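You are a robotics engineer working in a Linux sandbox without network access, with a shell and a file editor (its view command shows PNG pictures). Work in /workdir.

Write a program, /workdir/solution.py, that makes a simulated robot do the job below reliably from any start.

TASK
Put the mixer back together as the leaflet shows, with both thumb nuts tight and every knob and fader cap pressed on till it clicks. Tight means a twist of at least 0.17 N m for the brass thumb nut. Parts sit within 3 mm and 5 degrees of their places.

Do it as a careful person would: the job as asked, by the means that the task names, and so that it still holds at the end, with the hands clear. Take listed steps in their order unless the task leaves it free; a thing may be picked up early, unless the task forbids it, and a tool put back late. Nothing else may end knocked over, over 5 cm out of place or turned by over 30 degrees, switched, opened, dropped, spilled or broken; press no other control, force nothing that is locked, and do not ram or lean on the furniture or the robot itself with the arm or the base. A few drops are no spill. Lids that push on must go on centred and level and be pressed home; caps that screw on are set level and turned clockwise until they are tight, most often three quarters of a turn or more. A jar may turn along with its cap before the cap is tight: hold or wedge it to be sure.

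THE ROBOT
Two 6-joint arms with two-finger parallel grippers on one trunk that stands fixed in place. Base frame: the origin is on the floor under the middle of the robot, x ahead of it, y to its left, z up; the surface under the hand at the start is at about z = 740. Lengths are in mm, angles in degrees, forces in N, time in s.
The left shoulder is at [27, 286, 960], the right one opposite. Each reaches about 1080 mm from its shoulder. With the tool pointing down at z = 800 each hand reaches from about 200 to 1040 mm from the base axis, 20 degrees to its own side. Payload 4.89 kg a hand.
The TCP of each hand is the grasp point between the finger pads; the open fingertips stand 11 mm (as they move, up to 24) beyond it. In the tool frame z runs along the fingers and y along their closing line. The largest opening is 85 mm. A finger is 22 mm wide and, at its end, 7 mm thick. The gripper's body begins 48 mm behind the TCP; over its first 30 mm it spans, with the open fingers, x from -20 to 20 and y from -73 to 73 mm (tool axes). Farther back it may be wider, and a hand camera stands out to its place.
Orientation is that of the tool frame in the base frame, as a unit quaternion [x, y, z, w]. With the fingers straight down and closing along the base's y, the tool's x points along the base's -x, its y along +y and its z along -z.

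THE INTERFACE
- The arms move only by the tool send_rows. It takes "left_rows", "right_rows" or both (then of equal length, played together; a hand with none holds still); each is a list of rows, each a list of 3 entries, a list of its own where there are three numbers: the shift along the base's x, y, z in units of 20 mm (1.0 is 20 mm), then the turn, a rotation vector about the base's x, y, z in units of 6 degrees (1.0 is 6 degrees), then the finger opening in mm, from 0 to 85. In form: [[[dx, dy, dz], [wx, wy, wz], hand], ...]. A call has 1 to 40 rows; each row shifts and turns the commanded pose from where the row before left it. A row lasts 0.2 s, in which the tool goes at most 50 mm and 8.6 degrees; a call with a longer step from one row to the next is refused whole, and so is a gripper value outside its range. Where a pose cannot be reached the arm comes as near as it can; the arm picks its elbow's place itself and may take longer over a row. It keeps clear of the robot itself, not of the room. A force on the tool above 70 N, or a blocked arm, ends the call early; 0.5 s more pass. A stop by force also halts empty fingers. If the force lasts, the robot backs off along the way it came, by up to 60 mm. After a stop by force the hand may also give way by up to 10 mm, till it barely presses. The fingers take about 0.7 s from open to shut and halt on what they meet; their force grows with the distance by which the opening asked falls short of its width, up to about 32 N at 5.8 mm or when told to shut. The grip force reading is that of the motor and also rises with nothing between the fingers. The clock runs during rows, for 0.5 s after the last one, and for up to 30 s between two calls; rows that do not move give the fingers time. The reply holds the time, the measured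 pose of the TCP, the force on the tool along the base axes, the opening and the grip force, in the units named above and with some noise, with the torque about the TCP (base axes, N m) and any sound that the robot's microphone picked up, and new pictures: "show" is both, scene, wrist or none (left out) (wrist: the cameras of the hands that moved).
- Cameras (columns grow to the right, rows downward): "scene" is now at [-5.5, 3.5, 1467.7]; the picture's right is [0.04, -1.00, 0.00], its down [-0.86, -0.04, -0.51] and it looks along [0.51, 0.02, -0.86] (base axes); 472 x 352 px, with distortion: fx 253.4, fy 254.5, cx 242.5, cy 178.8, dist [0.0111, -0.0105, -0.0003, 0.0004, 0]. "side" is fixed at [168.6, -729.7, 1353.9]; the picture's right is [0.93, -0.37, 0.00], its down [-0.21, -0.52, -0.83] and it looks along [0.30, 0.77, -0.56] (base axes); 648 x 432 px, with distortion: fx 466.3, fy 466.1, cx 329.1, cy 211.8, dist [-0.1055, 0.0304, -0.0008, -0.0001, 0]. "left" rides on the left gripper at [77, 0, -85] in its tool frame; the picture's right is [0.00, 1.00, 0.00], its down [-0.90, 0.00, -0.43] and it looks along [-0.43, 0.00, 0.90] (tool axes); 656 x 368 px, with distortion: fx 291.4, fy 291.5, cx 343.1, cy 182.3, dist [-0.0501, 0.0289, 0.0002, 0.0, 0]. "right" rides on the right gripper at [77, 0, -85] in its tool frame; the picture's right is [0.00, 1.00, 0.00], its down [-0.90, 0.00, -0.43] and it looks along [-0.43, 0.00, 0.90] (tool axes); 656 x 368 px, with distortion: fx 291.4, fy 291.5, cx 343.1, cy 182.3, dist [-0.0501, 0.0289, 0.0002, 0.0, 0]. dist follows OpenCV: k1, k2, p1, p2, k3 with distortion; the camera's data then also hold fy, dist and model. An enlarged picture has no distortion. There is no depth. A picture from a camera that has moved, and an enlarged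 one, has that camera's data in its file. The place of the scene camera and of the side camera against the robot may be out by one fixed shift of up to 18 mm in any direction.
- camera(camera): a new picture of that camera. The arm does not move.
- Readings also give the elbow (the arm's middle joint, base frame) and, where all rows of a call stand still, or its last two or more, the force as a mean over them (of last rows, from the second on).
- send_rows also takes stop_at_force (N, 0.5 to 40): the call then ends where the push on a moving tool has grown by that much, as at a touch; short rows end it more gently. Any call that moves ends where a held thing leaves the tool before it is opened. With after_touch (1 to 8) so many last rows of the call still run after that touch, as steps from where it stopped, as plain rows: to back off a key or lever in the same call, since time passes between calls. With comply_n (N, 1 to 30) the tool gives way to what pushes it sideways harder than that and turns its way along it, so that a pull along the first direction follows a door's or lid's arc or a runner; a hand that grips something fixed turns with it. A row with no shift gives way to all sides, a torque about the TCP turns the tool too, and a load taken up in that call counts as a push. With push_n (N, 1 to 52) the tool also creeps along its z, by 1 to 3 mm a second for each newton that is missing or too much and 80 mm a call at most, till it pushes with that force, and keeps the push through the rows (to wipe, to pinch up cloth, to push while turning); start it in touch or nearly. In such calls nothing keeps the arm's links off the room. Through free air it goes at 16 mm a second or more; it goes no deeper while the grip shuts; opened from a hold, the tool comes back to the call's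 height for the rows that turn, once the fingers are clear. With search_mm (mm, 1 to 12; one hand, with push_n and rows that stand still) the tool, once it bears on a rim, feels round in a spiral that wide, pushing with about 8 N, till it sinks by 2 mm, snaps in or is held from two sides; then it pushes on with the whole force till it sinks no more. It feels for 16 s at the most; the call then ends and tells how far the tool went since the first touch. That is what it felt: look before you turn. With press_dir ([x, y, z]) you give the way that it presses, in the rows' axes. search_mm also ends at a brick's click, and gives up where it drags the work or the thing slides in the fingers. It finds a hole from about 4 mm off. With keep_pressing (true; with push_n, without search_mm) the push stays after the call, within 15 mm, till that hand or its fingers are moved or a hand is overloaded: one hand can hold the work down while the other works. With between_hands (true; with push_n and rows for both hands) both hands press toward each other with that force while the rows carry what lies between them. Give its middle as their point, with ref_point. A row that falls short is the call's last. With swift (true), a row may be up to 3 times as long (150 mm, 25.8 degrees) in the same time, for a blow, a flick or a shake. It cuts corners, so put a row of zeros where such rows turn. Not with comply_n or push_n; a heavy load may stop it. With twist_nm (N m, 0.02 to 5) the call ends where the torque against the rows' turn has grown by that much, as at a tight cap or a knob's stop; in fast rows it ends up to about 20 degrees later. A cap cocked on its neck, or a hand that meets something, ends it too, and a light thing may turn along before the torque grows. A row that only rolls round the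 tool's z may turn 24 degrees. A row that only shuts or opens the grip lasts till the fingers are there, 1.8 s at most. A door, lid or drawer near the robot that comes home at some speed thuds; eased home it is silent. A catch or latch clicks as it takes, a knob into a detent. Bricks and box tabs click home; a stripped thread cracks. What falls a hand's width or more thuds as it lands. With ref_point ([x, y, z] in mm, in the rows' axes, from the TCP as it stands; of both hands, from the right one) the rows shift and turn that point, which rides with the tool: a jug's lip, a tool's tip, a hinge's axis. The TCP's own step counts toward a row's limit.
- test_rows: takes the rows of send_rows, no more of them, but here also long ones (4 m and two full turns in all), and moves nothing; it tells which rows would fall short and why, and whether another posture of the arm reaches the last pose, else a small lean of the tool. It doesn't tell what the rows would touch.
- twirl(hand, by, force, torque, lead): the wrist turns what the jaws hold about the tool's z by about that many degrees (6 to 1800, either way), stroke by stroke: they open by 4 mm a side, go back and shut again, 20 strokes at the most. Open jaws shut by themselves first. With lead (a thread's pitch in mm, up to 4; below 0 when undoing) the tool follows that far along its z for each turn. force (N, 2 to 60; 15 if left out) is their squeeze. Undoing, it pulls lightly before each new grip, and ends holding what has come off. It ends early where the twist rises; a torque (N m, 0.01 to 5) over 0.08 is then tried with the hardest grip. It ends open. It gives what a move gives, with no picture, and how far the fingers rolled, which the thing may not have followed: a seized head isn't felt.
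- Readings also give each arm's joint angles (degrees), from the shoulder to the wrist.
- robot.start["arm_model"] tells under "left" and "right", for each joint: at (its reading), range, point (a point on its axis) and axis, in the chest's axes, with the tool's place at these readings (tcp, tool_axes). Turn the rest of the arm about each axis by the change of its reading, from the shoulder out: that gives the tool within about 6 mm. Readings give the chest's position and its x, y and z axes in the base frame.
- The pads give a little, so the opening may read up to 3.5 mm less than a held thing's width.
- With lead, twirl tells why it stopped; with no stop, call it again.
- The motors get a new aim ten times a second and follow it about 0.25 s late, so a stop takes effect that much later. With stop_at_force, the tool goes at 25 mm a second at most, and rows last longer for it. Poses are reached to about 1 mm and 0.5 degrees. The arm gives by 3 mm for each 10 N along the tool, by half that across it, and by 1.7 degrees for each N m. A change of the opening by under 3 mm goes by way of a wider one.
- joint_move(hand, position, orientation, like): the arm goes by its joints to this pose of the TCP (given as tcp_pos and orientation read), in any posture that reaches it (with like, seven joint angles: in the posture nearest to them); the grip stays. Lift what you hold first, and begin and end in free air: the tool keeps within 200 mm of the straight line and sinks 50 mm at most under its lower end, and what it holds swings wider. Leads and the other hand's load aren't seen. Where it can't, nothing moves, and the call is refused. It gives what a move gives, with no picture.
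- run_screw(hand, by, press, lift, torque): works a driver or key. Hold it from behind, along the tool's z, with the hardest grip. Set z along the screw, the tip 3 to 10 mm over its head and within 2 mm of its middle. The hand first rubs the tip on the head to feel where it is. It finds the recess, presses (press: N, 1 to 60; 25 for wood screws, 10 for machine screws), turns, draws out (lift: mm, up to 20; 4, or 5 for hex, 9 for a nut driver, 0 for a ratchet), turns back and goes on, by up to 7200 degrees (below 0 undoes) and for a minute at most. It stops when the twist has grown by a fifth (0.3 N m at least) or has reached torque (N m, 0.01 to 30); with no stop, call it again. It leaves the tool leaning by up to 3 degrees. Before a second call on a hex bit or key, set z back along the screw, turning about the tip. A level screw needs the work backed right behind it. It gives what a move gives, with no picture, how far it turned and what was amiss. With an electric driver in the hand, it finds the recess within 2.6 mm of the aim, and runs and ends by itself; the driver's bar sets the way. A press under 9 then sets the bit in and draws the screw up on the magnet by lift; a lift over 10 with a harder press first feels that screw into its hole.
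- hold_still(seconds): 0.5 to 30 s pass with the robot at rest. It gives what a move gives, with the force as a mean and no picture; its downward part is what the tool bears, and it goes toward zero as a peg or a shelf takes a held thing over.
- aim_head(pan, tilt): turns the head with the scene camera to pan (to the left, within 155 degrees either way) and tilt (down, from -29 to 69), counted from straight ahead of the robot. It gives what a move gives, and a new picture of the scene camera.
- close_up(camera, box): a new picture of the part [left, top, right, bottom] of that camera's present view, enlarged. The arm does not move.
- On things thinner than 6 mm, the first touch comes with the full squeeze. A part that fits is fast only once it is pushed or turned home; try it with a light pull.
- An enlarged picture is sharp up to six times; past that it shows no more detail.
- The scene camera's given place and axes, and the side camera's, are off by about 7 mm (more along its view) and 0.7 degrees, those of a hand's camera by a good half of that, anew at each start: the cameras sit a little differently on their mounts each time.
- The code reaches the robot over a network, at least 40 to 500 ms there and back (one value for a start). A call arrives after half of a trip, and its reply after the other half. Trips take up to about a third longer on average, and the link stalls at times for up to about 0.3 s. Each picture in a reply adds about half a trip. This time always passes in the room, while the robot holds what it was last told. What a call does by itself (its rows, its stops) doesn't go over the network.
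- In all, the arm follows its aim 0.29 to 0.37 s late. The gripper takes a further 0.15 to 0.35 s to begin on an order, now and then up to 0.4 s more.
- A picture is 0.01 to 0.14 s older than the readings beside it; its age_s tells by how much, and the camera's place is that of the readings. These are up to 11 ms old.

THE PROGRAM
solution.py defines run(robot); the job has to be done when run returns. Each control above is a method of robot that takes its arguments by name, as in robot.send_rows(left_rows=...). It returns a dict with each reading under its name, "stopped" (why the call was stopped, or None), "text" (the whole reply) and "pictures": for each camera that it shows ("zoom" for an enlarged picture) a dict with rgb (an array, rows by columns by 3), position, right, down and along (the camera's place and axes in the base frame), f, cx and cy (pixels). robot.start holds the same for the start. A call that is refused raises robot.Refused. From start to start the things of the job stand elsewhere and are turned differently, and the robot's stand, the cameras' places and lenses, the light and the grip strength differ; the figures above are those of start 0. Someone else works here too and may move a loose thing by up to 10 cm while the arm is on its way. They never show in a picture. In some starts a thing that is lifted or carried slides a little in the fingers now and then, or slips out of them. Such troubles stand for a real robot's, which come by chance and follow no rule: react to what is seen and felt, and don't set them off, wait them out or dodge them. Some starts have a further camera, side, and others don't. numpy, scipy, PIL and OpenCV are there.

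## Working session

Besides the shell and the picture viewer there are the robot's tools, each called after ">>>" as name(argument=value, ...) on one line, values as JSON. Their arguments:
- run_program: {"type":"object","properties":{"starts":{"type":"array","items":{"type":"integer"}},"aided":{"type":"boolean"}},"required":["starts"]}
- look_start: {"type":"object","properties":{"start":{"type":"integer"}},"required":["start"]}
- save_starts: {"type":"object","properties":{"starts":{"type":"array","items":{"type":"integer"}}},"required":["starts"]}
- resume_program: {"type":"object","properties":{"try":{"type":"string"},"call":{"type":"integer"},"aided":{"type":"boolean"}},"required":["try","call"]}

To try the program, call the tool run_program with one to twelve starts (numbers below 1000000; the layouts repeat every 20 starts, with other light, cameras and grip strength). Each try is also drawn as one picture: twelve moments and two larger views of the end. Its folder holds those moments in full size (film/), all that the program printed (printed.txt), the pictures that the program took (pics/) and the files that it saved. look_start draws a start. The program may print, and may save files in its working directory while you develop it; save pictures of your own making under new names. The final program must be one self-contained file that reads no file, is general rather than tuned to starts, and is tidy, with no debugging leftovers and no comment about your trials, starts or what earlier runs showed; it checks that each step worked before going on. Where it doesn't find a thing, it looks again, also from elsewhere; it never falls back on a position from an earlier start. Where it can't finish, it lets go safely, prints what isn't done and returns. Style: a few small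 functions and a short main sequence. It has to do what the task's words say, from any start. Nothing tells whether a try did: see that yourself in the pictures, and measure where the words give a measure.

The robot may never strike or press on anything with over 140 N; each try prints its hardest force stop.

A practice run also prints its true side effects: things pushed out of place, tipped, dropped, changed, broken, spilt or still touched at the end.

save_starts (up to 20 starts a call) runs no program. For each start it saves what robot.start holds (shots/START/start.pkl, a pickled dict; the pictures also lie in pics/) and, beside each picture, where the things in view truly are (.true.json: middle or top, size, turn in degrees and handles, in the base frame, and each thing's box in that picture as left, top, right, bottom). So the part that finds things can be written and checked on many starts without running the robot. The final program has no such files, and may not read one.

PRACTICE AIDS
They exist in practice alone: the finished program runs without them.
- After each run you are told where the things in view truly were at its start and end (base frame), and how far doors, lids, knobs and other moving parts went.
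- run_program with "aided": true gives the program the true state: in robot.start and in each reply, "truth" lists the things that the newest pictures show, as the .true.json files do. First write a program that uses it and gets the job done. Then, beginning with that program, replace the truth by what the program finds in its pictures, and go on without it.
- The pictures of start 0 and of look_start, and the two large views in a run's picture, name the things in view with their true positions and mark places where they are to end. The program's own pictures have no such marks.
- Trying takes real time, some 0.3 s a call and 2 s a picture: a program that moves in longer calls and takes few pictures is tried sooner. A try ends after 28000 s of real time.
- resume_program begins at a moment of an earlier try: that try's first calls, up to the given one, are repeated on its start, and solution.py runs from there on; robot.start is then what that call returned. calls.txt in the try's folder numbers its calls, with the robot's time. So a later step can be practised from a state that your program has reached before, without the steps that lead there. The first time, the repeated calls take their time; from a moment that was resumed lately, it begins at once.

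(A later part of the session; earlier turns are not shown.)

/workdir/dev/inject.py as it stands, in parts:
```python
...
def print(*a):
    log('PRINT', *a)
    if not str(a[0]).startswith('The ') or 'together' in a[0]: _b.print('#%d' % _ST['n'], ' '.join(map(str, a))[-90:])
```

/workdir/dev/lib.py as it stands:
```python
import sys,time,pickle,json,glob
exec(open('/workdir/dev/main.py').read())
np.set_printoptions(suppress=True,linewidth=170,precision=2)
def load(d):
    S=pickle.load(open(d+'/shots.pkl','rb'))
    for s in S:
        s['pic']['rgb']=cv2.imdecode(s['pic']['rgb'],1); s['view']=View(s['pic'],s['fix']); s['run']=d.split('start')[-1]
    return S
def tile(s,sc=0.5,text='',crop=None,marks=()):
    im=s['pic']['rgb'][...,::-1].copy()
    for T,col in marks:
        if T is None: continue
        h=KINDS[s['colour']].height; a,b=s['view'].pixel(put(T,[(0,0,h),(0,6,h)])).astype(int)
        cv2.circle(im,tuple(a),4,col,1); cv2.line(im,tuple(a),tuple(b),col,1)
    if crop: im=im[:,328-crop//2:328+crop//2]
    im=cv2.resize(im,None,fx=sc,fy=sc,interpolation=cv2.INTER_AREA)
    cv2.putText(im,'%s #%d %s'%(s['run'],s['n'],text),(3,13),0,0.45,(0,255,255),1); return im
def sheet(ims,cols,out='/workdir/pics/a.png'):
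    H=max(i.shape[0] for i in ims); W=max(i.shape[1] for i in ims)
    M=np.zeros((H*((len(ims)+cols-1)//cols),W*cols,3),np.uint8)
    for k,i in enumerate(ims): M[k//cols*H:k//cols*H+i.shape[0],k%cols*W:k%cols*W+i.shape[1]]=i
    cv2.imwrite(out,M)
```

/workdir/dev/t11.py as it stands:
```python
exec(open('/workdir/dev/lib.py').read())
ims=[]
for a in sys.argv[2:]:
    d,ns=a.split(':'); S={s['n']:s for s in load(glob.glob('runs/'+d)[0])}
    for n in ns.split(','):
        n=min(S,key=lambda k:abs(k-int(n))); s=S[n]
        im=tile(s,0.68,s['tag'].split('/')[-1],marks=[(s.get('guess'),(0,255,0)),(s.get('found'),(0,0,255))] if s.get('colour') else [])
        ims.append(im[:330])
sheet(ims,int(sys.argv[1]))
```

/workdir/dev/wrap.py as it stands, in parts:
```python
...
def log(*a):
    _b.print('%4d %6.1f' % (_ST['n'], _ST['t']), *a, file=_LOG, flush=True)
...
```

>>> run_program(starts=[40,42,43,47,49,52,53,54,37,51,48,50], aided=true)

```text
start 40: the program ran to its end; ended at 1470 s after 781 calls; force stops 0; side effects: none; picture: runs/021_start40/film.png
truly, at the start (base frame, mm): open mixer middle [424.0, 18.0, 770.0], turned 179.0 degrees; mixer faceplate middle [450.0, 265.0, 751.0], turned -85.0 degrees; brass thumb nut middle [677.0, -229.0, 747.0], turned -30.0 degrees; brass thumb nut middle [561.0, -244.0, 747.0], turned -92.0 degrees; red mixer knob middle [267.0, 102.0, 749.0], turned -161.0 degrees; red mixer knob middle [303.0, -179.0, 749.0], turned -179.0 degrees; red mixer knob middle [222.0, -153.0, 749.0], turned 157.0 degrees; red mixer knob middle [359.0, -147.0, 749.0], turned -145.0 degrees; blue mixer knob middle [625.0, -146.0, 749.0], turned 62.0 degrees; blue mixer knob middle [217.0, -263.0, 749.0], turned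 10.0 degrees; blue mixer knob middle [583.0, -36.0, 749.0], turned -50.0 degrees; blue mixer knob middle [424.0, -159.0, 749.0], turned 38.0 degrees; green mixer knob middle [281.0, -92.0, 749.0], turned 104.0 degrees; green mixer knob middle [559.0, -204.0, 749.0], turned -134.0 degrees; green mixer knob middle [488.0, -145.0, 749.0], turned 84.0 degrees; green mixer knob middle [496.0, -180.0, 749.0], turned 11.0 degrees
truly, at the end (base frame, mm): open mixer middle [423.0, 18.0, 770.0], turned 179.0 degrees; mixer faceplate middle [423.0, 18.0, 795.0], turned 179.0 degrees; brass thumb nut middle [677.0, -229.0, 747.0], turned -30.0 degrees; brass thumb nut middle [561.0, -244.0, 747.0], turned -92.0 degrees; red mixer knob middle [441.0, -58.0, 797.0], turned 177.0 degrees; red mixer knob middle [479.0, -58.0, 797.0], turned 180.0 degrees; red mixer knob middle [403.0, -57.0, 797.0], turned -179.0 degrees; red mixer knob middle [356.0, -221.0, 748.0], turned -179.0 degrees; blue mixer knob middle [480.0, -25.0, 797.0], turned -180.0 degrees; blue mixer knob middle [366.0, -24.0, 797.0], turned -180.0 degrees; blue mixer knob middle [404.0, -24.0, 797.0], turned 179.0 degrees; blue mixer knob middle [442.0, -25.0, 797.0], turned 179.0 degrees; green mixer knob middle [480.0, 8.0, 797.0], turned -180.0 degrees; green mixer knob middle [442.0, 8.0, 797.0], turned -179.0 degrees; green mixer knob middle [404.0, 9.0, 797.0], turned -179.0 degrees; green mixer knob middle [366.0, 9.0, 797.0], turned 178.0 degrees
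#453 Gave up on the red knob at (57, 76.5): it does not go on
#781 Not done: red knob at (57, 76.5)

start 42: the program ran to its end; ended at 1043 s after 580 calls; force stops 0; side effects: none; picture: runs/021_start42/film.png
truly, at the start (base frame, mm): open mixer middle [410.0, 14.0, 770.0], turned -88.0 degrees; mixer faceplate middle [404.0, 254.0, 751.0], turned -94.0 degrees; brass thumb nut middle [431.0, -220.0, 747.0], turned 146.0 degrees; brass thumb nut middle [651.0, -190.0, 747.0], turned 99.0 degrees; red mixer knob middle [535.0, -202.0, 749.0], turned -113.0 degrees; red mixer knob middle [601.0, -294.0, 749.0], turned 106.0 degrees; red mixer knob middle [444.0, -282.0, 749.0], turned 70.0 degrees; red mixer knob middle [283.0, -121.0, 749.0], turned 99.0 degrees; blue mixer knob middle [247.0, -29.0, 749.0], turned 121.0 degrees; blue mixer knob middle [268.0, -242.0, 749.0], turned 65.0 degrees; blue mixer knob middle [572.0, -68.0, 749.0], turned -178.0 degrees; blue mixer knob middle [278.0, -191.0, 749.0], turned 12.0 degrees; green mixer knob middle [472.0, -169.0, 749.0], turned -29.0 degrees; green mixer knob middle [391.0, -146.0, 749.0], turned -71.0 degrees; green mixer knob middle [378.0, -201.0, 749.0], turned 136.0 degrees; green mixer knob middle [602.0, -166.0, 749.0], turned 77.0 degrees
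truly, at the end (base frame, mm): open mixer middle [409.0, 13.0, 770.0], turned -88.0 degrees; mixer faceplate middle [410.0, 14.0, 795.0], turned -88.0 degrees; brass thumb nut middle [431.0, -220.0, 747.0], turned 146.0 degrees; brass thumb nut middle [651.0, -190.0, 747.0], turned 99.0 degrees; red mixer knob middle [482.0, 73.0, 797.0], turned -86.0 degrees; red mixer knob middle [485.0, -3.0, 797.0], turned -86.0 degrees; red mixer knob middle [484.0, 35.0, 797.0], turned -88.0 degrees; red mixer knob middle [487.0, -40.0, 797.0], turned -89.0 degrees; blue mixer knob middle [452.0, -4.0, 797.0], turned -87.0 degrees; blue mixer knob middle [454.0, -42.0, 797.0], turned -86.0 degrees; blue mixer knob middle [451.0, 34.0, 797.0], turned -89.0 degrees; blue mixer knob middle [449.0, 72.0, 797.0], turned -86.0 degrees; green mixer knob middle [418.0, 33.0, 797.0], turned -87.0 degrees; green mixer knob middle [416.0, 71.0, 797.0], turned -89.0 degrees; green mixer knob middle [419.0, -5.0, 797.0], turned -88.0 degrees; green mixer knob middle [421.0, -43.0, 797.0], turned -89.0 degrees
#580 The mixer is together.

start 43: the program ran to its end; ended at 2012 s after 1046 calls; force stops 0; side effects: none; picture: runs/021_start43/film.png
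truly, at the start (base frame, mm): open mixer middle [832.0, 117.0, 770.0], turned -92.0 degrees; mixer faceplate middle [792.0, 356.0, 751.0], turned -91.0 degrees; brass thumb nut middle [1056.0, -133.0, 747.0], turned -82.0 degrees; brass thumb nut middle [880.0, -58.0, 747.0], turned 81.0 degrees; red mixer knob middle [781.0, -105.0, 749.0], turned -154.0 degrees; red mixer knob middle [903.0, -16.0, 749.0], turned -158.0 degrees; red mixer knob middle [682.0, -65.0, 749.0], turned -179.0 degrees; red mixer knob middle [801.0, -67.0, 749.0], turned -167.0 degrees; blue mixer knob middle [741.0, -163.0, 749.0], turned -28.0 degrees; blue mixer knob middle [932.0, -201.0, 749.0], turned -62.0 degrees; blue mixer knob middle [1017.0, -203.0, 749.0], turned 167.0 degrees; blue mixer knob middle [889.0, -186.0, 749.0], turned 175.0 degrees; green mixer knob middle [736.0, -25.0, 749.0], turned 102.0 degrees; green mixer knob middle [946.0, -158.0, 749.0], turned 97.0 degrees; green mixer knob middle [810.0, -144.0, 749.0], turned -176.0 degrees; green mixer knob middle [942.0, -15.0, 749.0], turned -126.0 degrees
truly, at the end (base frame, mm): open mixer middle [793.0, 119.0, 770.0], turned -92.0 degrees; mixer faceplate middle [792.0, 119.0, 795.0], turned -92.0 degrees; brass thumb nut middle [1056.0, -133.0, 747.0], turned -82.0 degrees; brass thumb nut middle [880.0, -58.0, 747.0], turned 81.0 degrees; red mixer knob middle [870.0, 173.0, 797.0], turned -92.0 degrees; red mixer knob middle [866.0, 59.0, 797.0], turned -92.0 degrees; red mixer knob middle [868.0, 135.0, 797.0], turned -92.0 degrees; red mixer knob middle [867.0, 97.0, 797.0], turned -92.0 degrees; blue mixer knob middle [837.0, 174.0, 797.0], turned -91.0 degrees; blue mixer knob middle [833.0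, 60.0, 797.0], turned -93.0 degrees; blue mixer knob middle [1017.0, -203.0, 749.0], turned 167.0 degrees; blue mixer knob middle [834.0, 98.0, 797.0], turned -93.0 degrees; green mixer knob middle [804.0, 175.0, 797.0], turned -92.0 degrees; green mixer knob middle [801.0, 99.0, 797.0], turned -91.0 degrees; green mixer knob middle [802.0, 137.0, 797.0], turned -92.0 degrees; green mixer knob middle [800.0, 61.0, 797.0], turned -90.0 degrees
#623 Gave up on the blue knob at (-19, 43.5): it does not go on
#1046 Not done: blue knob at (-19, 43.5)

start 47: the program ran to its end; ended at 951 s after 454 calls; force stops 0; side effects: none; picture: runs/021_start47/film.png
truly, at the start (base frame, mm): open mixer middle [475.0, 160.0, 770.0], turned -90.0 degrees; mixer faceplate middle [402.0, 374.0, 751.0], turned 95.0 degrees; brass thumb nut middle [481.0, -85.0, 747.0], turned 72.0 degrees; brass thumb nut middle [376.0, -55.0, 747.0], turned -8.0 degrees; red mixer knob middle [569.0, 5.0, 749.0], turned -55.0 degrees; red mixer knob middle [626.0, -27.0, 749.0], turned -153.0 degrees; red mixer knob middle [487.0, -127.0, 749.0], turned 126.0 degrees; red mixer knob middle [318.0, -29.0, 749.0], turned 7.0 degrees; blue mixer knob middle [619.0, -155.0, 749.0], turned 73.0 degrees; blue mixer knob middle [381.0, -8.0, 749.0], turned -80.0 degrees; blue mixer knob middle [522.0, -200.0, 749.0], turned -108.0 degrees; blue mixer knob middle [584.0, -62.0, 749.0], turned 36.0 degrees; green mixer knob middle [578.0, -128.0, 749.0], turned 121.0 degrees; green mixer knob middle [487.0, 29.0, 749.0], turned 58.0 degrees; green mixer knob middle [482.0, -24.0, 749.0], turned -173.0 degrees; green mixer knob middle [312.0, 63.0, 749.0], turned 13.0 degrees
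truly, at the end (base frame, mm): open mixer middle [474.0, 159.0, 770.0], turned -90.0 degrees; mixer faceplate middle [474.0, 159.0, 795.0], turned -90.0 degrees; brass thumb nut middle [481.0, -85.0, 747.0], turned 72.0 degrees; brass thumb nut middle [376.0, -55.0, 747.0], turned -8.0 degrees; red mixer knob middle [549.0, 216.0, 797.0], turned -91.0 degrees; red mixer knob middle [549.0, 178.0, 797.0], turned -90.0 degrees; red mixer knob middle [549.0, 102.0, 797.0], turned -90.0 degrees; red mixer knob middle [549.0, 140.0, 797.0], turned -88.0 degrees; blue mixer knob middle [516.0, 140.0, 797.0], turned -90.0 degrees; blue mixer knob middle [516.0, 216.0, 797.0], turned -91.0 degrees; blue mixer knob middle [516.0, 102.0, 797.0], turned -91.0 degrees; blue mixer knob middle [516.0, 178.0, 797.0], turned -88.0 degrees; green mixer knob middle [483.0, 140.0, 797.0], turned -90.0 degrees; green mixer knob middle [483.0, 102.0, 797.0], turned -89.0 degrees; green mixer knob middle [483.0, 216.0, 797.0], turned -90.0 degrees; green mixer knob middle [483.0, 178.0, 797.0], turned -89.0 degrees
#454 The mixer is together.

start 49: the program ran to its end; ended at 1436 s after 661 calls; force stops 0; side effects: none; picture: runs/021_start49/film.png
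truly, at the start (base frame, mm): open mixer middle [492.0, 197.0, 770.0], turned -86.0 degrees; mixer faceplate middle [479.0, 431.0, 751.0], turned -94.0 degrees; brass thumb nut middle [628.0, -37.0, 747.0], turned 56.0 degrees; brass thumb nut middle [503.0, -112.0, 747.0], turned -96.0 degrees; red mixer knob middle [322.0, 110.0, 749.0], turned -52.0 degrees; red mixer knob middle [613.0, -98.0, 749.0], turned -94.0 degrees; red mixer knob middle [503.0, -56.0, 749.0], turned -26.0 degrees; red mixer knob middle [671.0, -70.0, 749.0], turned 142.0 degrees; blue mixer knob middle [298.0, 207.0, 749.0], turned 93.0 degrees; blue mixer knob middle [345.0, 49.0, 749.0], turned 121.0 degrees; blue mixer knob middle [414.0, 31.0, 749.0], turned 101.0 degrees; blue mixer knob middle [296.0, 273.0, 749.0], turned -155.0 degrees; green mixer knob middle [575.0, 64.0, 749.0], turned 95.0 degrees; green mixer knob middle [514.0, 6.0, 749.0], turned -129.0 degrees; green mixer knob middle [341.0, -63.0, 749.0], turned -99.0 degrees; green mixer knob middle [464.0, 52.0, 749.0], turned -78.0 degrees
truly, at the end (base frame, mm): open mixer middle [492.0, 196.0, 770.0], turned -86.0 degrees; mixer faceplate middle [492.0, 195.0, 795.0], turned -86.0 degrees; brass thumb nut middle [628.0, -37.0, 747.0], turned 56.0 degrees; brass thumb nut middle [503.0, -112.0, 747.0], turned -96.0 degrees; red mixer knob middle [566.0, 221.0, 797.0], turned -87.0 degrees; red mixer knob middle [563.0, 258.0, 797.0], turned -86.0 degrees; red mixer knob middle [568.0, 183.0, 797.0], turned -85.0 degrees; red mixer knob middle [571.0, 145.0, 797.0], turned -85.0 degrees; blue mixer knob middle [538.0, 142.0, 797.0], turned -85.0 degrees; blue mixer knob middle [530.0, 256.0, 797.0], turned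 -86.0 degrees; blue mixer knob middle [533.0, 218.0, 797.0], turned -86.0 degrees; blue mixer knob middle [535.0, 180.0, 797.0], turned -84.0 degrees; green mixer knob middle [505.0, 140.0, 797.0], turned -85.0 degrees; green mixer knob middle [500.0, 216.0, 797.0], turned -84.0 degrees; green mixer knob middle [497.0, 254.0, 797.0], turned -84.0 degrees; green mixer knob middle [503.0, 178.0, 797.0], turned -86.0 degrees
#661 The mixer is together.

start 52: the program ran to its end; ended at 1668 s after 752 calls; force stops 0; side effects: none; picture: runs/021_start52/film.png
truly, at the start (base frame, mm): open mixer middle [426.0, 167.0, 770.0], turned -90.0 degrees; mixer faceplate middle [389.0, 395.0, 751.0], turned -98.0 degrees; brass thumb nut middle [662.0, -116.0, 747.0], turned -138.0 degrees; brass thumb nut middle [477.0, 26.0, 747.0], turned -74.0 degrees; red mixer knob middle [364.0, -39.0, 749.0], turned 76.0 degrees; red mixer knob middle [263.0, -44.0, 749.0], turned 8.0 degrees; red mixer knob middle [229.0, 91.0, 749.0], turned -68.0 degrees; red mixer knob middle [248.0, -80.0, 749.0], turned -102.0 degrees; blue mixer knob middle [495.0, -51.0, 749.0], turned -140.0 degrees; blue mixer knob middle [417.0, -134.0, 749.0], turned -44.0 degrees; blue mixer knob middle [237.0, 180.0, 749.0], turned 145.0 degrees; blue mixer knob middle [303.0, -43.0, 749.0], turned -146.0 degrees; green mixer knob middle [547.0, -82.0, 749.0], turned -14.0 degrees; green mixer knob middle [313.0, -133.0, 749.0], turned 89.0 degrees; green mixer knob middle [545.0, -24.0, 749.0], turned 178.0 degrees; green mixer knob middle [435.0, 28.0, 749.0], turned 55.0 degrees
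truly, at the end (base frame, mm): open mixer middle [426.0, 166.0, 770.0], turned -90.0 degrees; mixer faceplate middle [426.0, 167.0, 795.0], turned -90.0 degrees; brass thumb nut middle [662.0, -116.0, 747.0], turned -138.0 degrees; brass thumb nut middle [477.0, 26.0, 747.0], turned -74.0 degrees; red mixer knob middle [501.0, 147.0, 797.0], turned -89.0 degrees; red mixer knob middle [501.0, 185.0, 797.0], turned -91.0 degrees; red mixer knob middle [501.0, 109.0, 797.0], turned -94.0 degrees; red mixer knob middle [501.0, 223.0, 797.0], turned -91.0 degrees; blue mixer knob middle [519.0, -16.0, 749.0], turned -153.0 degrees; blue mixer knob middle [468.0, 223.0, 797.0], turned -90.0 degrees; blue mixer knob middle [468.0, 147.0, 797.0], turned -89.0 degrees; blue mixer knob middle [468.0, 185.0, 797.0], turned -89.0 degrees; green mixer knob middle [435.0, 223.0, 797.0], turned -89.0 degrees; green mixer knob middle [435.0, 147.0, 797.0], turned -91.0 degrees; green mixer knob middle [519.0, -38.0, 748.0], turned -140.0 degrees; green mixer knob middle [435.0, 109.0, 797.0], turned -90.0 degrees
#604 Gave up on the green knob at (-19, 10.5): it does not go on
#752 Not done: green knob at (-19, 10.5)

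start 53: the program ran to its end; ended at 1051 s after 542 calls; force stops 0; side effects: none; picture: runs/021_start53/film.png
truly, at the start (base frame, mm): open mixer middle [437.0, 111.0, 770.0], turned -92.0 degrees; mixer faceplate middle [410.0, 333.0, 751.0], turned 82.0 degrees; brass thumb nut middle [598.0, -26.0, 747.0], turned 24.0 degrees; brass thumb nut middle [518.0, -82.0, 747.0], turned -76.0 degrees; red mixer knob middle [551.0, -40.0, 749.0], turned -161.0 degrees; red mixer knob middle [256.0, 81.0, 749.0], turned -131.0 degrees; red mixer knob middle [285.0, -78.0, 749.0], turned -43.0 degrees; red mixer knob middle [391.0, -95.0, 749.0], turned -77.0 degrees; blue mixer knob middle [279.0, -174.0, 749.0], turned -137.0 degrees; blue mixer knob middle [448.0, -100.0, 749.0], turned -27.0 degrees; blue mixer knob middle [666.0, -128.0, 749.0], turned -34.0 degrees; blue mixer knob middle [411.0, -58.0, 749.0], turned -99.0 degrees; green mixer knob middle [646.0, -172.0, 749.0], turned -113.0 degrees; green mixer knob middle [220.0, 5.0, 749.0], turned -173.0 degrees; green mixer knob middle [608.0, -145.0, 749.0], turned -4.0 degrees; green mixer knob middle [384.0, -155.0, 749.0], turned 136.0 degrees
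truly, at the end (base frame, mm): open mixer middle [436.0, 110.0, 770.0], turned -92.0 degrees; mixer faceplate middle [436.0, 111.0, 795.0], turned -92.0 degrees; brass thumb nut middle [598.0, -26.0, 747.0], turned 24.0 degrees; brass thumb nut middle [518.0, -82.0, 747.0], turned -76.0 degrees; red mixer knob middle [510.0, 51.0, 797.0], turned -92.0 degrees; red mixer knob middle [513.0, 165.0, 797.0], turned -91.0 degrees; red mixer knob middle [511.0, 89.0, 797.0], turned -93.0 degrees; red mixer knob middle [512.0, 127.0, 797.0], turned -92.0 degrees; blue mixer knob middle [479.0, 128.0, 797.0], turned -93.0 degrees; blue mixer knob middle [477.0, 52.0, 797.0], turned -92.0 degrees; blue mixer knob middle [478.0, 90.0, 797.0], turned -91.0 degrees; blue mixer knob middle [480.0, 166.0, 797.0], turned -90.0 degrees; green mixer knob middle [447.0, 167.0, 797.0], turned -91.0 degrees; green mixer knob middle [446.0, 129.0, 797.0], turned -90.0 degrees; green mixer knob middle [445.0, 91.0, 797.0], turned -91.0 degrees; green mixer knob middle [444.0, 53.0, 797.0], turned -94.0 degrees
#542 The mixer is together.

start 54: the program ran to its end; ended at 977 s after 512 calls; force stops 0; side effects: none; picture: runs/021_start54/film.png
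truly, at the start (base frame, mm): open mixer middle [552.0, 99.0, 770.0], turned -89.0 degrees; mixer faceplate middle [500.0, 337.0, 751.0], turned 82.0 degrees; brass thumb nut middle [407.0, -50.0, 747.0], turned 146.0 degrees; brass thumb nut middle [481.0, -152.0, 747.0], turned 10.0 degrees; red mixer knob middle [318.0, 102.0, 749.0], turned -108.0 degrees; red mixer knob middle [600.0, -114.0, 749.0], turned 137.0 degrees; red mixer knob middle [351.0, 192.0, 749.0], turned -37.0 degrees; red mixer knob middle [551.0, -40.0, 749.0], turned 116.0 degrees; blue mixer knob middle [640.0, -128.0, 749.0], turned 15.0 degrees; blue mixer knob middle [435.0, -161.0, 749.0], turned 103.0 degrees; blue mixer knob middle [465.0, -39.0, 749.0], turned 37.0 degrees; blue mixer knob middle [364.0, -189.0, 749.0], turned 122.0 degrees; green mixer knob middle [601.0, -34.0, 749.0], turned 80.0 degrees; green mixer knob middle [348.0, -86.0, 749.0], turned 119.0 degrees; green mixer knob middle [364.0, 10.0, 749.0], turned -50.0 degrees; green mixer knob middle [682.0, -49.0, 749.0], turned -34.0 degrees
truly, at the end (base frame, mm): open mixer middle [552.0, 99.0, 770.0], turned -89.0 degrees; mixer faceplate middle [553.0, 98.0, 795.0], turned -89.0 degrees; brass thumb nut middle [407.0, -50.0, 747.0], turned 146.0 degrees; brass thumb nut middle [481.0, -152.0, 747.0], turned 10.0 degrees; red mixer knob middle [626.0, 157.0, 797.0], turned -89.0 degrees; red mixer knob middle [627.0, 119.0, 797.0], turned -89.0 degrees; red mixer knob middle [628.0, 43.0, 797.0], turned -91.0 degrees; red mixer knob middle [628.0, 81.0, 797.0], turned -90.0 degrees; blue mixer knob middle [593.0, 156.0, 797.0], turned -88.0 degrees; blue mixer knob middle [595.0, 42.0, 797.0], turned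 -88.0 degrees; blue mixer knob middle [594.0, 118.0, 797.0], turned -87.0 degrees; blue mixer knob middle [595.0, 80.0, 797.0], turned -89.0 degrees; green mixer knob middle [562.0, 42.0, 797.0], turned -88.0 degrees; green mixer knob middle [562.0, 80.0, 797.0], turned -89.0 degrees; green mixer knob middle [560.0, 156.0, 797.0], turned -90.0 degrees; green mixer knob middle [561.0, 118.0, 797.0], turned -90.0 degrees
#512 The mixer is together.

start 37: the program ran to its end; ended at 1021 s after 560 calls; force stops 0; side effects: none; picture: runs/021_start37/film.png
truly, at the start (base frame, mm): open mixer middle [475.0, 60.0, 770.0], turned -90.0 degrees; mixer faceplate middle [449.0, 273.0, 751.0], turned -86.0 degrees; brass thumb nut middle [286.0, -24.0, 747.0], turned 169.0 degrees; brass thumb nut middle [599.0, -289.0, 747.0], turned -37.0 degrees; red mixer knob middle [634.0, -144.0, 749.0], turned 7.0 degrees; red mixer knob middle [333.0, -209.0, 749.0], turned -39.0 degrees; red mixer knob middle [464.0, -190.0, 749.0], turned -5.0 degrees; red mixer knob middle [410.0, -127.0, 749.0], turned 156.0 degrees; blue mixer knob middle [590.0, -126.0, 749.0], turned 69.0 degrees; blue mixer knob middle [306.0, -129.0, 749.0], turned -65.0 degrees; blue mixer knob middle [307.0, 26.0, 749.0], turned -174.0 degrees; blue mixer knob middle [641.0, -269.0, 749.0], turned 159.0 degrees; green mixer knob middle [555.0, -268.0, 749.0], turned 77.0 degrees; green mixer knob middle [649.0, -211.0, 749.0], turned 165.0 degrees; green mixer knob middle [425.0, -67.0, 749.0], turned 7.0 degrees; green mixer knob middle [457.0, -131.0, 749.0], turned 121.0 degrees
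truly, at the end (base frame, mm): open mixer middle [475.0, 59.0, 770.0], turned -90.0 degrees; mixer faceplate middle [475.0, 58.0, 795.0], turned -90.0 degrees; brass thumb nut middle [286.0, -24.0, 747.0], turned 169.0 degrees; brass thumb nut middle [599.0, -289.0, 747.0], turned -37.0 degrees; red mixer knob middle [550.0, 77.0, 797.0], turned -91.0 degrees; red mixer knob middle [550.0, 115.0, 797.0], turned -90.0 degrees; red mixer knob middle [549.0, 39.0, 797.0], turned -88.0 degrees; red mixer knob middle [549.0, 1.0, 797.0], turned -90.0 degrees; blue mixer knob middle [516.0, 2.0, 797.0], turned -90.0 degrees; blue mixer knob middle [517.0, 116.0, 797.0], turned -92.0 degrees; blue mixer knob middle [516.0, 40.0, 797.0], turned -92.0 degrees; blue mixer knob middle [517.0, 78.0, 797.0], turned -89.0 degrees; green mixer knob middle [483.0, 40.0, 797.0], turned -90.0 degrees; green mixer knob middle [484.0, 116.0, 797.0], turned -90.0 degrees; green mixer knob middle [484.0, 78.0, 797.0], turned -91.0 degrees; green mixer knob middle [483.0, 2.0, 797.0], turned -91.0 degrees
#560 The mixer is together.

start 51: the program ran to its end; ended at 1522 s after 802 calls; force stops 0; side effects: none; picture: runs/021_start51/film.png
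truly, at the start (base frame, mm): open mixer middle [450.0, 174.0, 770.0], turned 90.0 degrees; mixer faceplate middle [553.0, 391.0, 751.0], turned -92.0 degrees; brass thumb nut middle [681.0, 205.0, 747.0], turned -55.0 degrees; brass thumb nut middle [396.0, -135.0, 747.0], turned 175.0 degrees; red mixer knob middle [646.0, -18.0, 749.0], turned 1.0 degrees; red mixer knob middle [599.0, -81.0, 749.0], turned -180.0 degrees; red mixer knob middle [455.0, -1.0, 749.0], turned 138.0 degrees; red mixer knob middle [669.0, -125.0, 749.0], turned -141.0 degrees; blue mixer knob middle [460.0, -42.0, 749.0], turned 43.0 degrees; blue mixer knob middle [350.0, 9.0, 749.0], turned 21.0 degrees; blue mixer knob middle [410.0, -77.0, 749.0], turned -67.0 degrees; blue mixer knob middle [624.0, 217.0, 749.0], turned -108.0 degrees; green mixer knob middle [726.0, -31.0, 749.0], turned 160.0 degrees; green mixer knob middle [572.0, 55.0, 749.0], turned -9.0 degrees; green mixer knob middle [456.0, -145.0, 749.0], turned -4.0 degrees; green mixer knob middle [395.0, 0.0, 749.0], turned -62.0 degrees
truly, at the end (base frame, mm): open mixer middle [450.0, 174.0, 770.0], turned 90.0 degrees; mixer faceplate middle [450.0, 174.0, 795.0], turned 89.0 degrees; brass thumb nut middle [681.0, 205.0, 747.0], turned -55.0 degrees; brass thumb nut middle [396.0, -135.0, 747.0], turned 175.0 degrees; red mixer knob middle [375.0, 156.0, 797.0], turned 89.0 degrees; red mixer knob middle [374.0, 118.0, 797.0], turned 90.0 degrees; red mixer knob middle [375.0, 232.0, 797.0], turned 90.0 degrees; red mixer knob middle [375.0, 194.0, 797.0], turned 92.0 degrees; blue mixer knob middle [407.0, 117.0, 797.0], turned 89.0 degrees; blue mixer knob middle [408.0, 155.0, 797.0], turned 89.0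 degrees; blue mixer knob middle [408.0, 193.0, 797.0], turned 90.0 degrees; blue mixer knob middle [408.0, 231.0, 797.0], turned 91.0 degrees; green mixer knob middle [440.0, 117.0, 797.0], turned 90.0 degrees; green mixer knob middle [441.0, 231.0, 797.0], turned 90.0 degrees; green mixer knob middle [441.0, 155.0, 797.0], turned 89.0 degrees; green mixer knob middle [441.0, 193.0, 797.0], turned 90.0 degrees
#802 The mixer is together.

start 48: the program ran to its end; ended at 1682 s after 879 calls; force stops 0; side effects: none; picture: runs/021_start48/film.png
truly, at the start (base frame, mm): open mixer middle [475.0, 160.0, 770.0], turned -90.0 degrees; mixer faceplate middle [470.0, 370.0, 751.0], turned -91.0 degrees; brass thumb nut middle [504.0, -55.0, 747.0], turned 24.0 degrees; brass thumb nut middle [365.0, -65.0, 747.0], turned -170.0 degrees; red mixer knob middle [351.0, 9.0, 749.0], turned -12.0 degrees; red mixer knob middle [295.0, 69.0, 749.0], turned -22.0 degrees; red mixer knob middle [537.0, -121.0, 749.0], turned 20.0 degrees; red mixer knob middle [528.0, -3.0, 749.0], turned 123.0 degrees; blue mixer knob middle [396.0, -107.0, 749.0], turned 156.0 degrees; blue mixer knob middle [431.0, -13.0, 749.0], turned -119.0 degrees; blue mixer knob middle [440.0, -73.0, 749.0], turned 72.0 degrees; blue mixer knob middle [480.0, -1.0, 749.0], turned -132.0 degrees; green mixer knob middle [763.0, -49.0, 749.0], turned 98.0 degrees; green mixer knob middle [599.0, -11.0, 749.0], turned -107.0 degrees; green mixer knob middle [332.0, -142.0, 749.0], turned 166.0 degrees; green mixer knob middle [639.0, 283.0, 749.0], turned 11.0 degrees
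truly, at the end (base frame, mm): open mixer middle [473.0, 158.0, 770.0], turned -91.0 degrees; mixer faceplate middle [472.0, 158.0, 795.0], turned -91.0 degrees; brass thumb nut middle [504.0, -55.0, 747.0], turned 24.0 degrees; brass thumb nut middle [365.0, -65.0, 747.0], turned -170.0 degrees; red mixer knob middle [548.0, 175.0, 797.0], turned -91.0 degrees; red mixer knob middle [549.0, 213.0, 797.0], turned -92.0 degrees; red mixer knob middle [548.0, 137.0, 797.0], turned -91.0 degrees; red mixer knob middle [547.0, 99.0, 797.0], turned -91.0 degrees; blue mixer knob middle [515.0, 138.0, 798.0], turned -93.0 degrees; blue mixer knob middle [515.0, 176.0, 797.0], turned -89.0 degrees; blue mixer knob middle [514.0, 100.0, 798.0], turned -64.0 degrees; blue mixer knob middle [516.0, 214.0, 797.0], turned -90.0 degrees; green mixer knob middle [481.0, 101.0, 797.0], turned -89.0 degrees; green mixer knob middle [483.0, 215.0, 797.0], turned -91.0 degrees; green mixer knob middle [482.0, 177.0, 797.0], turned -90.0 degrees; green mixer knob middle [482.0, 139.0, 797.0], turned -90.0 degrees
#879 The mixer is together.

start 50: the program ran to its end; ended at 1627 s after 753 calls; force stops 0; side effects: none; picture: runs/021_start50/film.png
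truly, at the start (base frame, mm): open mixer middle [525.0, 102.0, 770.0], turned -91.0 degrees; mixer faceplate middle [546.0, 325.0, 751.0], turned -79.0 degrees; brass thumb nut middle [794.0, -132.0, 747.0], turned -122.0 degrees; brass thumb nut middle [587.0, -132.0, 747.0], turned 4.0 degrees; red mixer knob middle [326.0, -52.0, 749.0], turned 68.0 degrees; red mixer knob middle [631.0, -37.0, 749.0], turned -129.0 degrees; red mixer knob middle [678.0, -203.0, 749.0], turned 112.0 degrees; red mixer knob middle [471.0, -82.0, 749.0], turned -130.0 degrees; blue mixer knob middle [423.0, -75.0, 749.0], turned 42.0 degrees; blue mixer knob middle [414.0, -200.0, 749.0], turned 8.0 degrees; blue mixer knob middle [572.0, -61.0, 749.0], turned 24.0 degrees; blue mixer knob middle [335.0, 144.0, 749.0], turned 57.0 degrees; green mixer knob middle [351.0, -91.0, 749.0], turned -9.0 degrees; green mixer knob middle [363.0, 78.0, 749.0], turned -135.0 degrees; green mixer knob middle [541.0, -141.0, 749.0], turned -54.0 degrees; green mixer knob middle [399.0, -128.0, 749.0], turned 54.0 degrees
truly, at the end (base frame, mm): open mixer middle [525.0, 101.0, 770.0], turned -91.0 degrees; mixer faceplate middle [525.0, 101.0, 795.0], turned -92.0 degrees; brass thumb nut middle [794.0, -132.0, 747.0], turned -122.0 degrees; brass thumb nut middle [587.0, -132.0, 747.0], turned 4.0 degrees; red mixer knob middle [598.0, 42.0, 797.0], turned -90.0 degrees; red mixer knob middle [600.0, 118.0, 797.0], turned -94.0 degrees; red mixer knob middle [599.0, 80.0, 797.0], turned -92.0 degrees; red mixer knob middle [601.0, 156.0, 797.0], turned -91.0 degrees; blue mixer knob middle [566.0, 81.0, 797.0], turned -92.0 degrees; blue mixer knob middle [568.0, 157.0, 797.0],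 turned -90.0 degrees; blue mixer knob middle [567.0, 119.0, 797.0], turned -91.0 degrees; blue mixer knob middle [565.0, 43.0, 797.0], turned -89.0 degrees; green mixer knob middle [534.0, 120.0, 797.0], turned -92.0 degrees; green mixer knob middle [533.0, 82.0, 797.0], turned -91.0 degrees; green mixer knob middle [535.0, 158.0, 797.0], turned -94.0 degrees; green mixer knob middle [532.0, 44.0, 797.0], turned -90.0 degrees
#753 The mixer is together.
```

```bash
cd /workdir; cat > dev/ev.py <<'E'
import sys,re
for a in sys.argv[1:]:
    d,_,rg=a.partition(':'); lo,hi=map(int,rg.split('-')) if rg else (0,99999); print('==',d)
    for l in open('runs/%s/log.txt'%d):
        p=l.split(None,2)
        if len(p)<3 or not p[0].isdigit() or not lo<=int(p[0])<=hi: continue
        t=re.sub(r'\s+',' ',p[2]).replace('[ ','[').replace(' ]',']'); t=re.sub(r'(\d)\.\d?(?=[ \]])(?=.*(tool|None|$))',r'\1',t) if 0 else t
        if t.startswith('plan'): t=re.sub(r'goal \[.*','SEAT',t)[11:].replace(' goal None','')
        elif t.startswith(('PRINT','INJECT','match_part','take','free_spot')): t=t[:75]
        elif 'stop_at_force\': 8' in t and 'force on' in t: t='  stop '+t[t.index('} [')+2:][:22]
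        else: continue
        print(p[0],t)
E
for s in 40 42 43 47 49 52 53 54 37 51 48 50; do echo "$s inj $(grep -c INJECT runs/021_start$s/log.txt): $(grep 'PRINT The' runs/021_start$s/log.txt | sed 's/.*: //' | grep -v mixer | sort | uniq -c | sed 's/ *\([0-9]*\) /\1 /' | cut -c1-30 | tr '\n' ';')"; done; python3 dev/ev.py 021_start40:150-455
```

```text
40 inj 4: 4 it has slipped out of the fi;1 it is not where it should be;
42 inj 4: 1 it does not click on;4 it has slipped out of the fi;1 it is not where it should be;
43 inj 5: 3 it does not click on;4 it has slid in the fingers;5 it has slipped out of the fi;4 it is not where it should be;3 the fingers do not get round;
47 inj 5: 1 it has slid in the fingers;5 it has slipped out of the fi;
49 inj 5: 5 it has slipped out of the fi;1 the fingers did not close on;
52 inj 4: 4 it has slipped out of the fi;1 the fingers did not close on;10 the fingers do not get roun;
53 inj 4: 5 it has slipped out of the fi;1 the fingers do not get round;
54 inj 5: 5 it has slipped out of the fi;1 the faceplate rests on the s;1 the fingers missed the meter;
37 inj 5: 5 it has slipped out of the fi;1 it is not where it should be;1 the fingers did not close on;1 the fingers do not get round;
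51 inj 5: 8 it has slipped out of the fi;1 it is not where it should be;1 the faceplate is not where i;1 the faceplate rests on the s;
48 inj 5: 5 it has slipped out of the fi;3 it is not where it should be;9 the fingers do not get round;
50 inj 5: 5 it has slipped out of the fi;1 the fingers did not close on;3 the fingers do not get round;
== 021_start40
153 match_part [373.1 -255. 748.4][90. 90. 0.] 
153 right red at [373.1 -255. 748.4][90. 90. 0.] tool [-0. -0. 0.] w18/30 room 8.0 
157 take None w 18.2 held [0.3 -9. 20.][-90.2 -89.9 -0.2] 
157 free_spot [357.6 -229.9 748.4][90. 90. 0.] 
173 match_part [357.2 -229.4 748.4][90. 90. 0.] 
173 right red at [357.2 -229.4 748.4][90. 90. 0.] tool [-0. -0. 0.] w18/30 room 8.0 
177 take None w 18.2 held [-0.3 -9. 19.1][-90. -89.7 -0.] 
177 free_spot [357.6 -229.9 748.4][90. 90. 0.] 
193 match_part [356.8 -229.8 748.4][90. 90. 0.] 
193 right red at [356.8 -229.8 748.4][90. 90. 0.] tool [-0. -0. 0.] w18/30 room 8.0 
197 take None w 17.9 held [0.2 -9. 19.][-116.7 -89.7 26.5] 
197 free_spot [357.6 -229.9 748.4][90. 90. 0.] 
213 match_part [358.8 -229.4 748.4][90. 90. 0.] 
213 right red at [358.8 -229.4 748.4][90. 90. 0.] tool [-0. -0. 0.] w18/30 room 8.0 
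217 take None w 18.3 held [0.2 -9. 19.4][0.1 89.7 89.9] 
217 free_spot [357.6 -229.9 748.4][90. 90. 0.] 
233 match_part [356.8 -230.2 748.4][90. 90. 0.] 
233 right red at [356.8 -230.2 748.4][90. 90. 0.] tool [-0. -0. 0.] w18/30 room 8.0 
237 take None w 17.7 held [-0.6 -9. 19.7][-18.3 -89.6 -71.4] 
237 free_spot [357.6 -229.9 748.4][90. 90. 0.] 
253 match_part [357.6 -228.6 748.4][90. 90. 0.] 
253 right red at [357.6 -228.6 748.4][90. 90. 0.] tool [-0. -0. 0.] w18/30 room 8.0 
257 take None w 17.8 held [0.3 -9. 19.7][-26.6 89.5 63.4] 
257 free_spot [357.6 -229.9 748.4][90. 90. 0.] 
273 match_part [357.6 -229.4 748.4][90. 90. 0.] 
273 right red at [357.6 -229.4 748.4][90. 90. 0.] tool [-0. -0. 0.] w18/30 room 8.0 
277 take None w 18.0 held [-0.1 -9. 19.4][-108.6 -89.6 18.3] 
277 free_spot [357.6 -229.9 748.4][90. 90. 0.] 
293 match_part [357.6 -229.8 748.4][90. 90. 0.] 
293 right red at [357.6 -229.8 748.4][90. 90. 0.] tool [-0. -0. 0.] w18/30 room 8.0 
297 take None w 18.1 held [0.1 -9. 19.1][-116.5 89.7 -26.6] 
297 free_spot [357.6 -229.9 748.4][90. 90. 0.] 
313 match_part [358. -229.8 748.4][90. 90. 0.] 
313 right red at [358. -229.8 748.4][90. 90. 0.] tool [-0. -0. 0.] w18/30 room 8.0 
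317 take None w 17.8 held [-0.2 -9. 19.2][-44.9 89.5 44.9] 
317 free_spot [357.6 -229.9 748.4][90. 90. 0.] 
333 match_part [356.8 -229.4 748.4][90. 90. 0.] 
333 right red at [356.8 -229.4 748.4][90. 90. 0.] tool [-0. -0. 0.] w18/30 room 8.0 
337 take None w 18.1 held [0. -9. 18.9][-90. -89.9 0.] 
337 free_spot [357.6 -229.9 748.4][90. 90. 0.] 
353 match_part [358. -229.8 748.4][90. 90. 0.] 
353 right red at [358. -229.8 748.4][90. 90. 0.] tool [-0. -0. 0.] w18/30 room 8.0 
357 take None w 17.3 held [0.3 -9. 19.9][-45.1 -89.8 -45.1] 
357 free_spot [357.6 -229.9 748.4][90. 90. 0.] 
373 match_part [357.6 -229.4 748.4][90. 90. 0.] 
373 right red at [357.6 -229.4 748.4][90. 90. 0.] tool [-0. -0. 0.] w18/30 room 8.0 
377 take None w 17.8 held [0. -9. 18.9][-161.6 -89.6 71.5] 
377 free_spot [357.6 -229.9 748.4][90. 90. 0.] 
393 match_part [357.2 -229.4 748.4][90. 90. 0.] 
393 right red at [357.2 -229.4 748.4][90. 90. 0.] tool [-0. -0. 0.] w18/30 room 8.0 
397 take None w 18.0 held [-0.2 -9. 18.6][179.9 89.8 -89.9] 
397 free_spot [357.6 -229.9 748.4][90. 90. 0.] 
413 match_part [356.8 -229.4 748.4][90. 90. 0.] 
413 right red at [356.8 -229.4 748.4][90. 90. 0.] tool [-0. -0. 0.] w18/30 room 8.0 
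417 take None w 18.0 held [0.2 -9. 18.7][-0. 89.9 90.] 
417 free_spot [357.6 -229.9 748.4][90. 90. 0.] 
433 match_part [356.8 -229. 748.4][90. 90. 0.] 
433 right red at [356.8 -229. 748.4][90. 90. 0.] tool [-0. -0. 0.] w18/30 room 8.0 
437 take None w 17.7 held [-0.2 -9. 19.1][-45.1 -89.8 -45.1] 
437 free_spot [357.6 -229.9 748.4][90. 90. 0.] 
453 match_part [357.2 -229.8 748.4][90. 90. 0.] 
453 PRINT Gave up on the red knob at (57, 76.5): it does not go on 
453 right blue at [626.1 -145.2 740.][62.1 0. 0.] tool [-51.9 -0. 0.] w17/29 room 8.0 SEAT
```

```bash
cd /workdir; python3 dev/ev.py 021_start52:330-606 | grep -v "PRINT.*get round" | cut -c1-130; python3 dev/ev.py 021_start43:430-623 | cut -c1-130
```

```text
== 021_start52
336 right blue at [476.5 49.4 739.8][-126. 0. 0.] tool [-90. -0. 0.] w17/29 room 1.8 SEAT
341 take None w 16.8 held [-0.1 -0.1 28.4][38.6 -0.2 0.3] 
350 right green at [546.1 -81.2 739.8][-13.9 0. 0.] tool [46.1 -0. 0.] w17/29 room 8.0 SEAT
355 take None w 17.2 held [0.3 -0. 27.9][59.7 -0.1 0.1] 
362 right green at [544.5 -22.9 739.8][176.3 0. 0.] tool [-69.7 -0. 0.] w17/29 room 8.0 SEAT
367 take None w 17.7 held [0.5 0.1 28.4][111.8 0.3 0.1] 
368 INJECT [451.4 151.8 846.6][6.3 0. -0.5] 
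369 PRINT The green knob: it has slipped out of the fingers 
386 match_part [476.3 102.8 795.2][-42. 90. 0.] 
386 right green at [476.3 102.8 795.2][-42. 90. 0.] tool [93. -0. 0.] w24/36 room -1.2 
389   stop [482.7, 89.3, 828.9] F
406 match_part [476.3 102.9 795.2][-42. 90. 0.] 
406 right green at [476.3 102.9 795.2][-42. 90. 0.] tool [-87. -0. 0.] w24/36 room -1.3 
409   stop [483.8, 90.4, 828.8] F
426 match_part [476.3 102.7 795.2][-42. 90. 0.] 
426 right green at [476.3 102.7 795.2][-42. 90. 0.] tool [18. -0. 0.] w23/30 room -2.1 
429   stop [489.8, 99.4, 829.6] F
446 match_part [476.2 102.8 795.2][-42. 90. 0.] 
446 right green at [476.2 102.8 795.2][-42. 90. 0.] tool [93. -35. -0.] w24/36 room -1.7 
450 PRINT The green knob: the fingers did not close on it 
467 match_part [476.2 108.1 795.2][-42. 90. 0.] 
467 right green at [476.2 108.1 795.2][-42. 90. 0.] tool [-27. 0. 0.] w20/32 room -0.5 
471 take None w 17.8 held [1.5 2.3 18.3][76.5 89.9 61.5] 
471 free_spot [521.8 -27.7 748.2][-105. 90. 0.] 
487 match_part None 
504 match_part [472.4 102.4 795.2][-54. 90. 0.] 
504 right green at [472.4 102.4 795.2][-54. 90. 0.] tool [81. 20. -0.] w24/36 room 0.9 
508 take None w 23.8 held [-15.8 6.4 16.][-179.8 -69.8 -45.6] 
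508 free_spot [514.2 -29.1 748.2][-54. 90. 0.] 
524 match_part [513.5 -29.8 748.2][-54. 90. 0.] 
524 right green at [513.5 -29.8 748.2][-54. 90. 0.] tool [36. -0. 0.] w18/30 room 8.0 
527   stop [519.5, -36.8, 781.4] 
544 match_part [513.4 -29.7 748.2][-54. 90. 0.] 
544 right green at [513.4 -29.7 748.2][-54. 90. 0.] tool [51. -0. 0.] w21/33 room 8.0 
547   stop [519.0, -37.2, 780.8] 
564 match_part [513.2 -29.7 748.2][-54. 90. 0.] 
564 right green at [513.2 -29.7 748.2][-54. 90. 0.] tool [-54. 0. 0.] w17/24 room 8.0 
567   stop [518.9, -36.5, 781.8] 
584 match_part [513.6 -29.7 748.2][-54. 90. 0.] 
584 right green at [513.6 -29.7 748.2][-54. 90. 0.] tool [-24. -0. 0.] w23/35 room 8.0 
587   stop [519.2, -36.9, 780.8] 
604 match_part [513.4 -29.7 748.2][-54. 90. 0.] 
604 PRINT Gave up on the green knob at (-19, 10.5): it does not go on 
604 right green at [513.4 -29.7 748.2][-54. 90. 0.] tool [-39. -0. -0.] w20/32 room 8.0 
== 021_start43
447 match_part [836.4 137.9 786.4][108. 0. 0.] 
447 right blue at [836.4 137.9 786.4][108. 0. 0.] tool [33. -20. 0.] w17/29 room 5.9 
449 PRINT The blue knob: it is not where it should be 
466 match_part None 
490 match_part None 
514 match_part [836.3 138. 786.4][108. 0. 0.] 
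514 right blue at [836.3 138. 786.4][108. 0. 0.] tool [3. -20. -0.] w17/29 room 5.2 
518   stop [827.6, 142.7, 823.0] 
518 PRINT The blue knob: the fingers do not get round it 
535 match_part [836.1 137.8 786.4][120. 0. 0.] 
535 left blue at [836.1 137.8 786.4][120. 0. 0.] tool [-30. -0. -0.] w17/29 room 3.7 SEAT
539 PRINT The blue knob: it is not where it should be 
558 match_part [836.3 138. 786.4][120. 0. 0.] 
558 right blue at [836.3 138. 786.4][120. 0. 0.] tool [15. -20. 0.] w17/21 room 5.5 
563 take None w 16.6 held [5. 0.1 27.8][-86.1 0.8 -20.2] 
563 free_spot [807.6 -41.4 739.4][120. 0. 0.] 
567 left blue at [807.6 -41.4 739.4][120. 0. 0.] tool [-60. -0. -0.] w17/29 room 8.0 SEAT
574 take None w 16.9 held [0.3 0. 27.5][173. 0. 0.] 
576 PRINT The blue knob: it is not where it should be 
576 free_spot [807.6 -41.4 740.1][120. 0. 0.] 
580 left blue at [807.6 -41.4 740.1][120. 0. 0.] tool [-48. -0. 0.] w17/29 room 8.0 SEAT
585 take None w 17.0 held [0. 0. 27.8][-165.3 -0.1 0.1] 
587 PRINT The blue knob: it has slid in the fingers 
587 free_spot [807.6 -41.4 740.1][120. 0. 0.] 
591 left blue at [807.6 -41.4 740.1][120. 0. 0.] tool [-108. -0. 0.] w17/29 room 8.0 SEAT
596 take None w 16.5 held [0.1 0. 28.9][129.3 -0. 0.3] 
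602 PRINT The blue knob: it does not click on 
602 free_spot [807.6 -41.4 740.1][120. 0. 0.] 
606 left blue at [807.6 -41.4 740.1][120. 0. 0.] tool [-108. -0. 0.] w17/29 room 8.0 SEAT
611 take None w 16.9 held [0. -0. 27.8][135. -0.1 0.1] 
619 PRINT The blue knob: it does not click on 
619 free_spot [807.6 -41.4 740.1][120. 0. 0.] 
623 PRINT Gave up on the blue knob at (-19, 43.5): it does not go on 
623 left blue at [807.6 -41.4 740.1][120. 0. 0.] tool [-114. -0. 0.] w17/29 room 8.0 SEAT
```

```bash
cd /workdir; awk '$1>=564 && $1<=620' runs/021_start43/log.txt | grep -v "free_spot\|plan\|'stop_at_force': 8\|take" | cut -c1-215 | sed 's/  */ /g'; python3 dev/t11.py 4 021_start43:441,447,449,539,576,587,598,613
```

```text
 566 1009.0 ['move', '_send2'] {'stop_at_force': 4} [802.7, -43.1, 766.6] F [-0.3, -1.5, 2.4] w 16.6 
 571 1022.8 measure [812.9 -35.3 740.1][127.3 0. 0. ] blue off [ 2.6 -7.6 0. ][7.3 0. 0. ]
 576 1034.1 measure None blue
 576 1034.1 PRINT The blue knob: it is not where it should be
 579 1043.4 ['move', '_send2'] {'stop_at_force': 4} [808.1, -42.3, 767.6] F [-0.7, 0.0, -0.5] w 16.9 the force on the tool changed by as much as w 
 582 1046.5 measure [813.9 -40.3 740.1][117.4 0. 0. ] blue off [-2.2 -6. 0. ][-2.6 0. 0. ]
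 587 1058.3 measure [825.5 134.9 819.1][-90. -0.1 0.2] blue off [ 1.4 -8.7 0. ][1.6 0. 0. ]
 587 1058.3 PRINT The blue knob: it has slid in the fingers
 590 1067.8 ['move', '_send2'] {'stop_at_force': 4} [808.8, -41.4, 768.0] F [0.1, 0.4, 0.4] w 17.0 the force on the tool changed by as much as w 
 593 1072.3 measure [813. -36.3 740.1][122.6 0. 0. ] blue off [ 1.7 -7.2 0. ][2.6 0. 0. ]
 598 1083.9 measure [828.8 140.4 817.9][-93.7 -0.1 -0.1] blue off [-3.8 -4.7 0. ][-2.1 0. 0. ]
 601 1088.0 ['move', '_send2'] {'stop_at_force': 10} [840.1, 134.1, 828.1] F [0.3, -0.6, 2.1] w 16.5 the force on the tool changed by as much as w 
 602 1103.3 ['press_on', '_send2'] {'push_n': 15, 'search_mm': 4} [843.4, 135.4, 821.4] F [0.6, 0.7, 1.8] w 16.5 it sank and bears again, or is held from two {'the left tool went since the first touch': [3.8, 1
 602 1103.3 PRINT The blue knob: it does not click on
 605 1112.4 ['move', '_send2'] {'stop_at_force': 4} [801.6, -40.4, 769.7] F [0.3, 0.1, 1.4] w 16.5 the force on the tool changed by as much as w 
 608 1115.1 measure [805.4 -41.4 740.1][117.4 0. 0. ] blue off [1.1 1.9 0. ][-2.6 0. 0. ]
 613 1127.0 measure [829. 140.5 819.7][-92.4 -0.3 0.1] blue off [-3.6 -5.7 0. ][-0.5 0. 0. ]
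 618 1132.5 ['move', '_send2'] {'stop_at_force': 10} [838.7, 132.8, 827.5] F [0.6, -0.1, 2.1] w 16.9 the force on the tool changed by as much as w 
 619 1141.3 ['press_on', '_send2'] {'push_n': 15, 'search_mm': 4} [842.9, 132.8, 824.2] F [1.5, 0.8, 1.8] w 16.9 it sank and bears again, or is held from two {'the left tool went since the first touch': [4.3, 0
 619 1141.3 PRINT The blue knob: it does not click on
```

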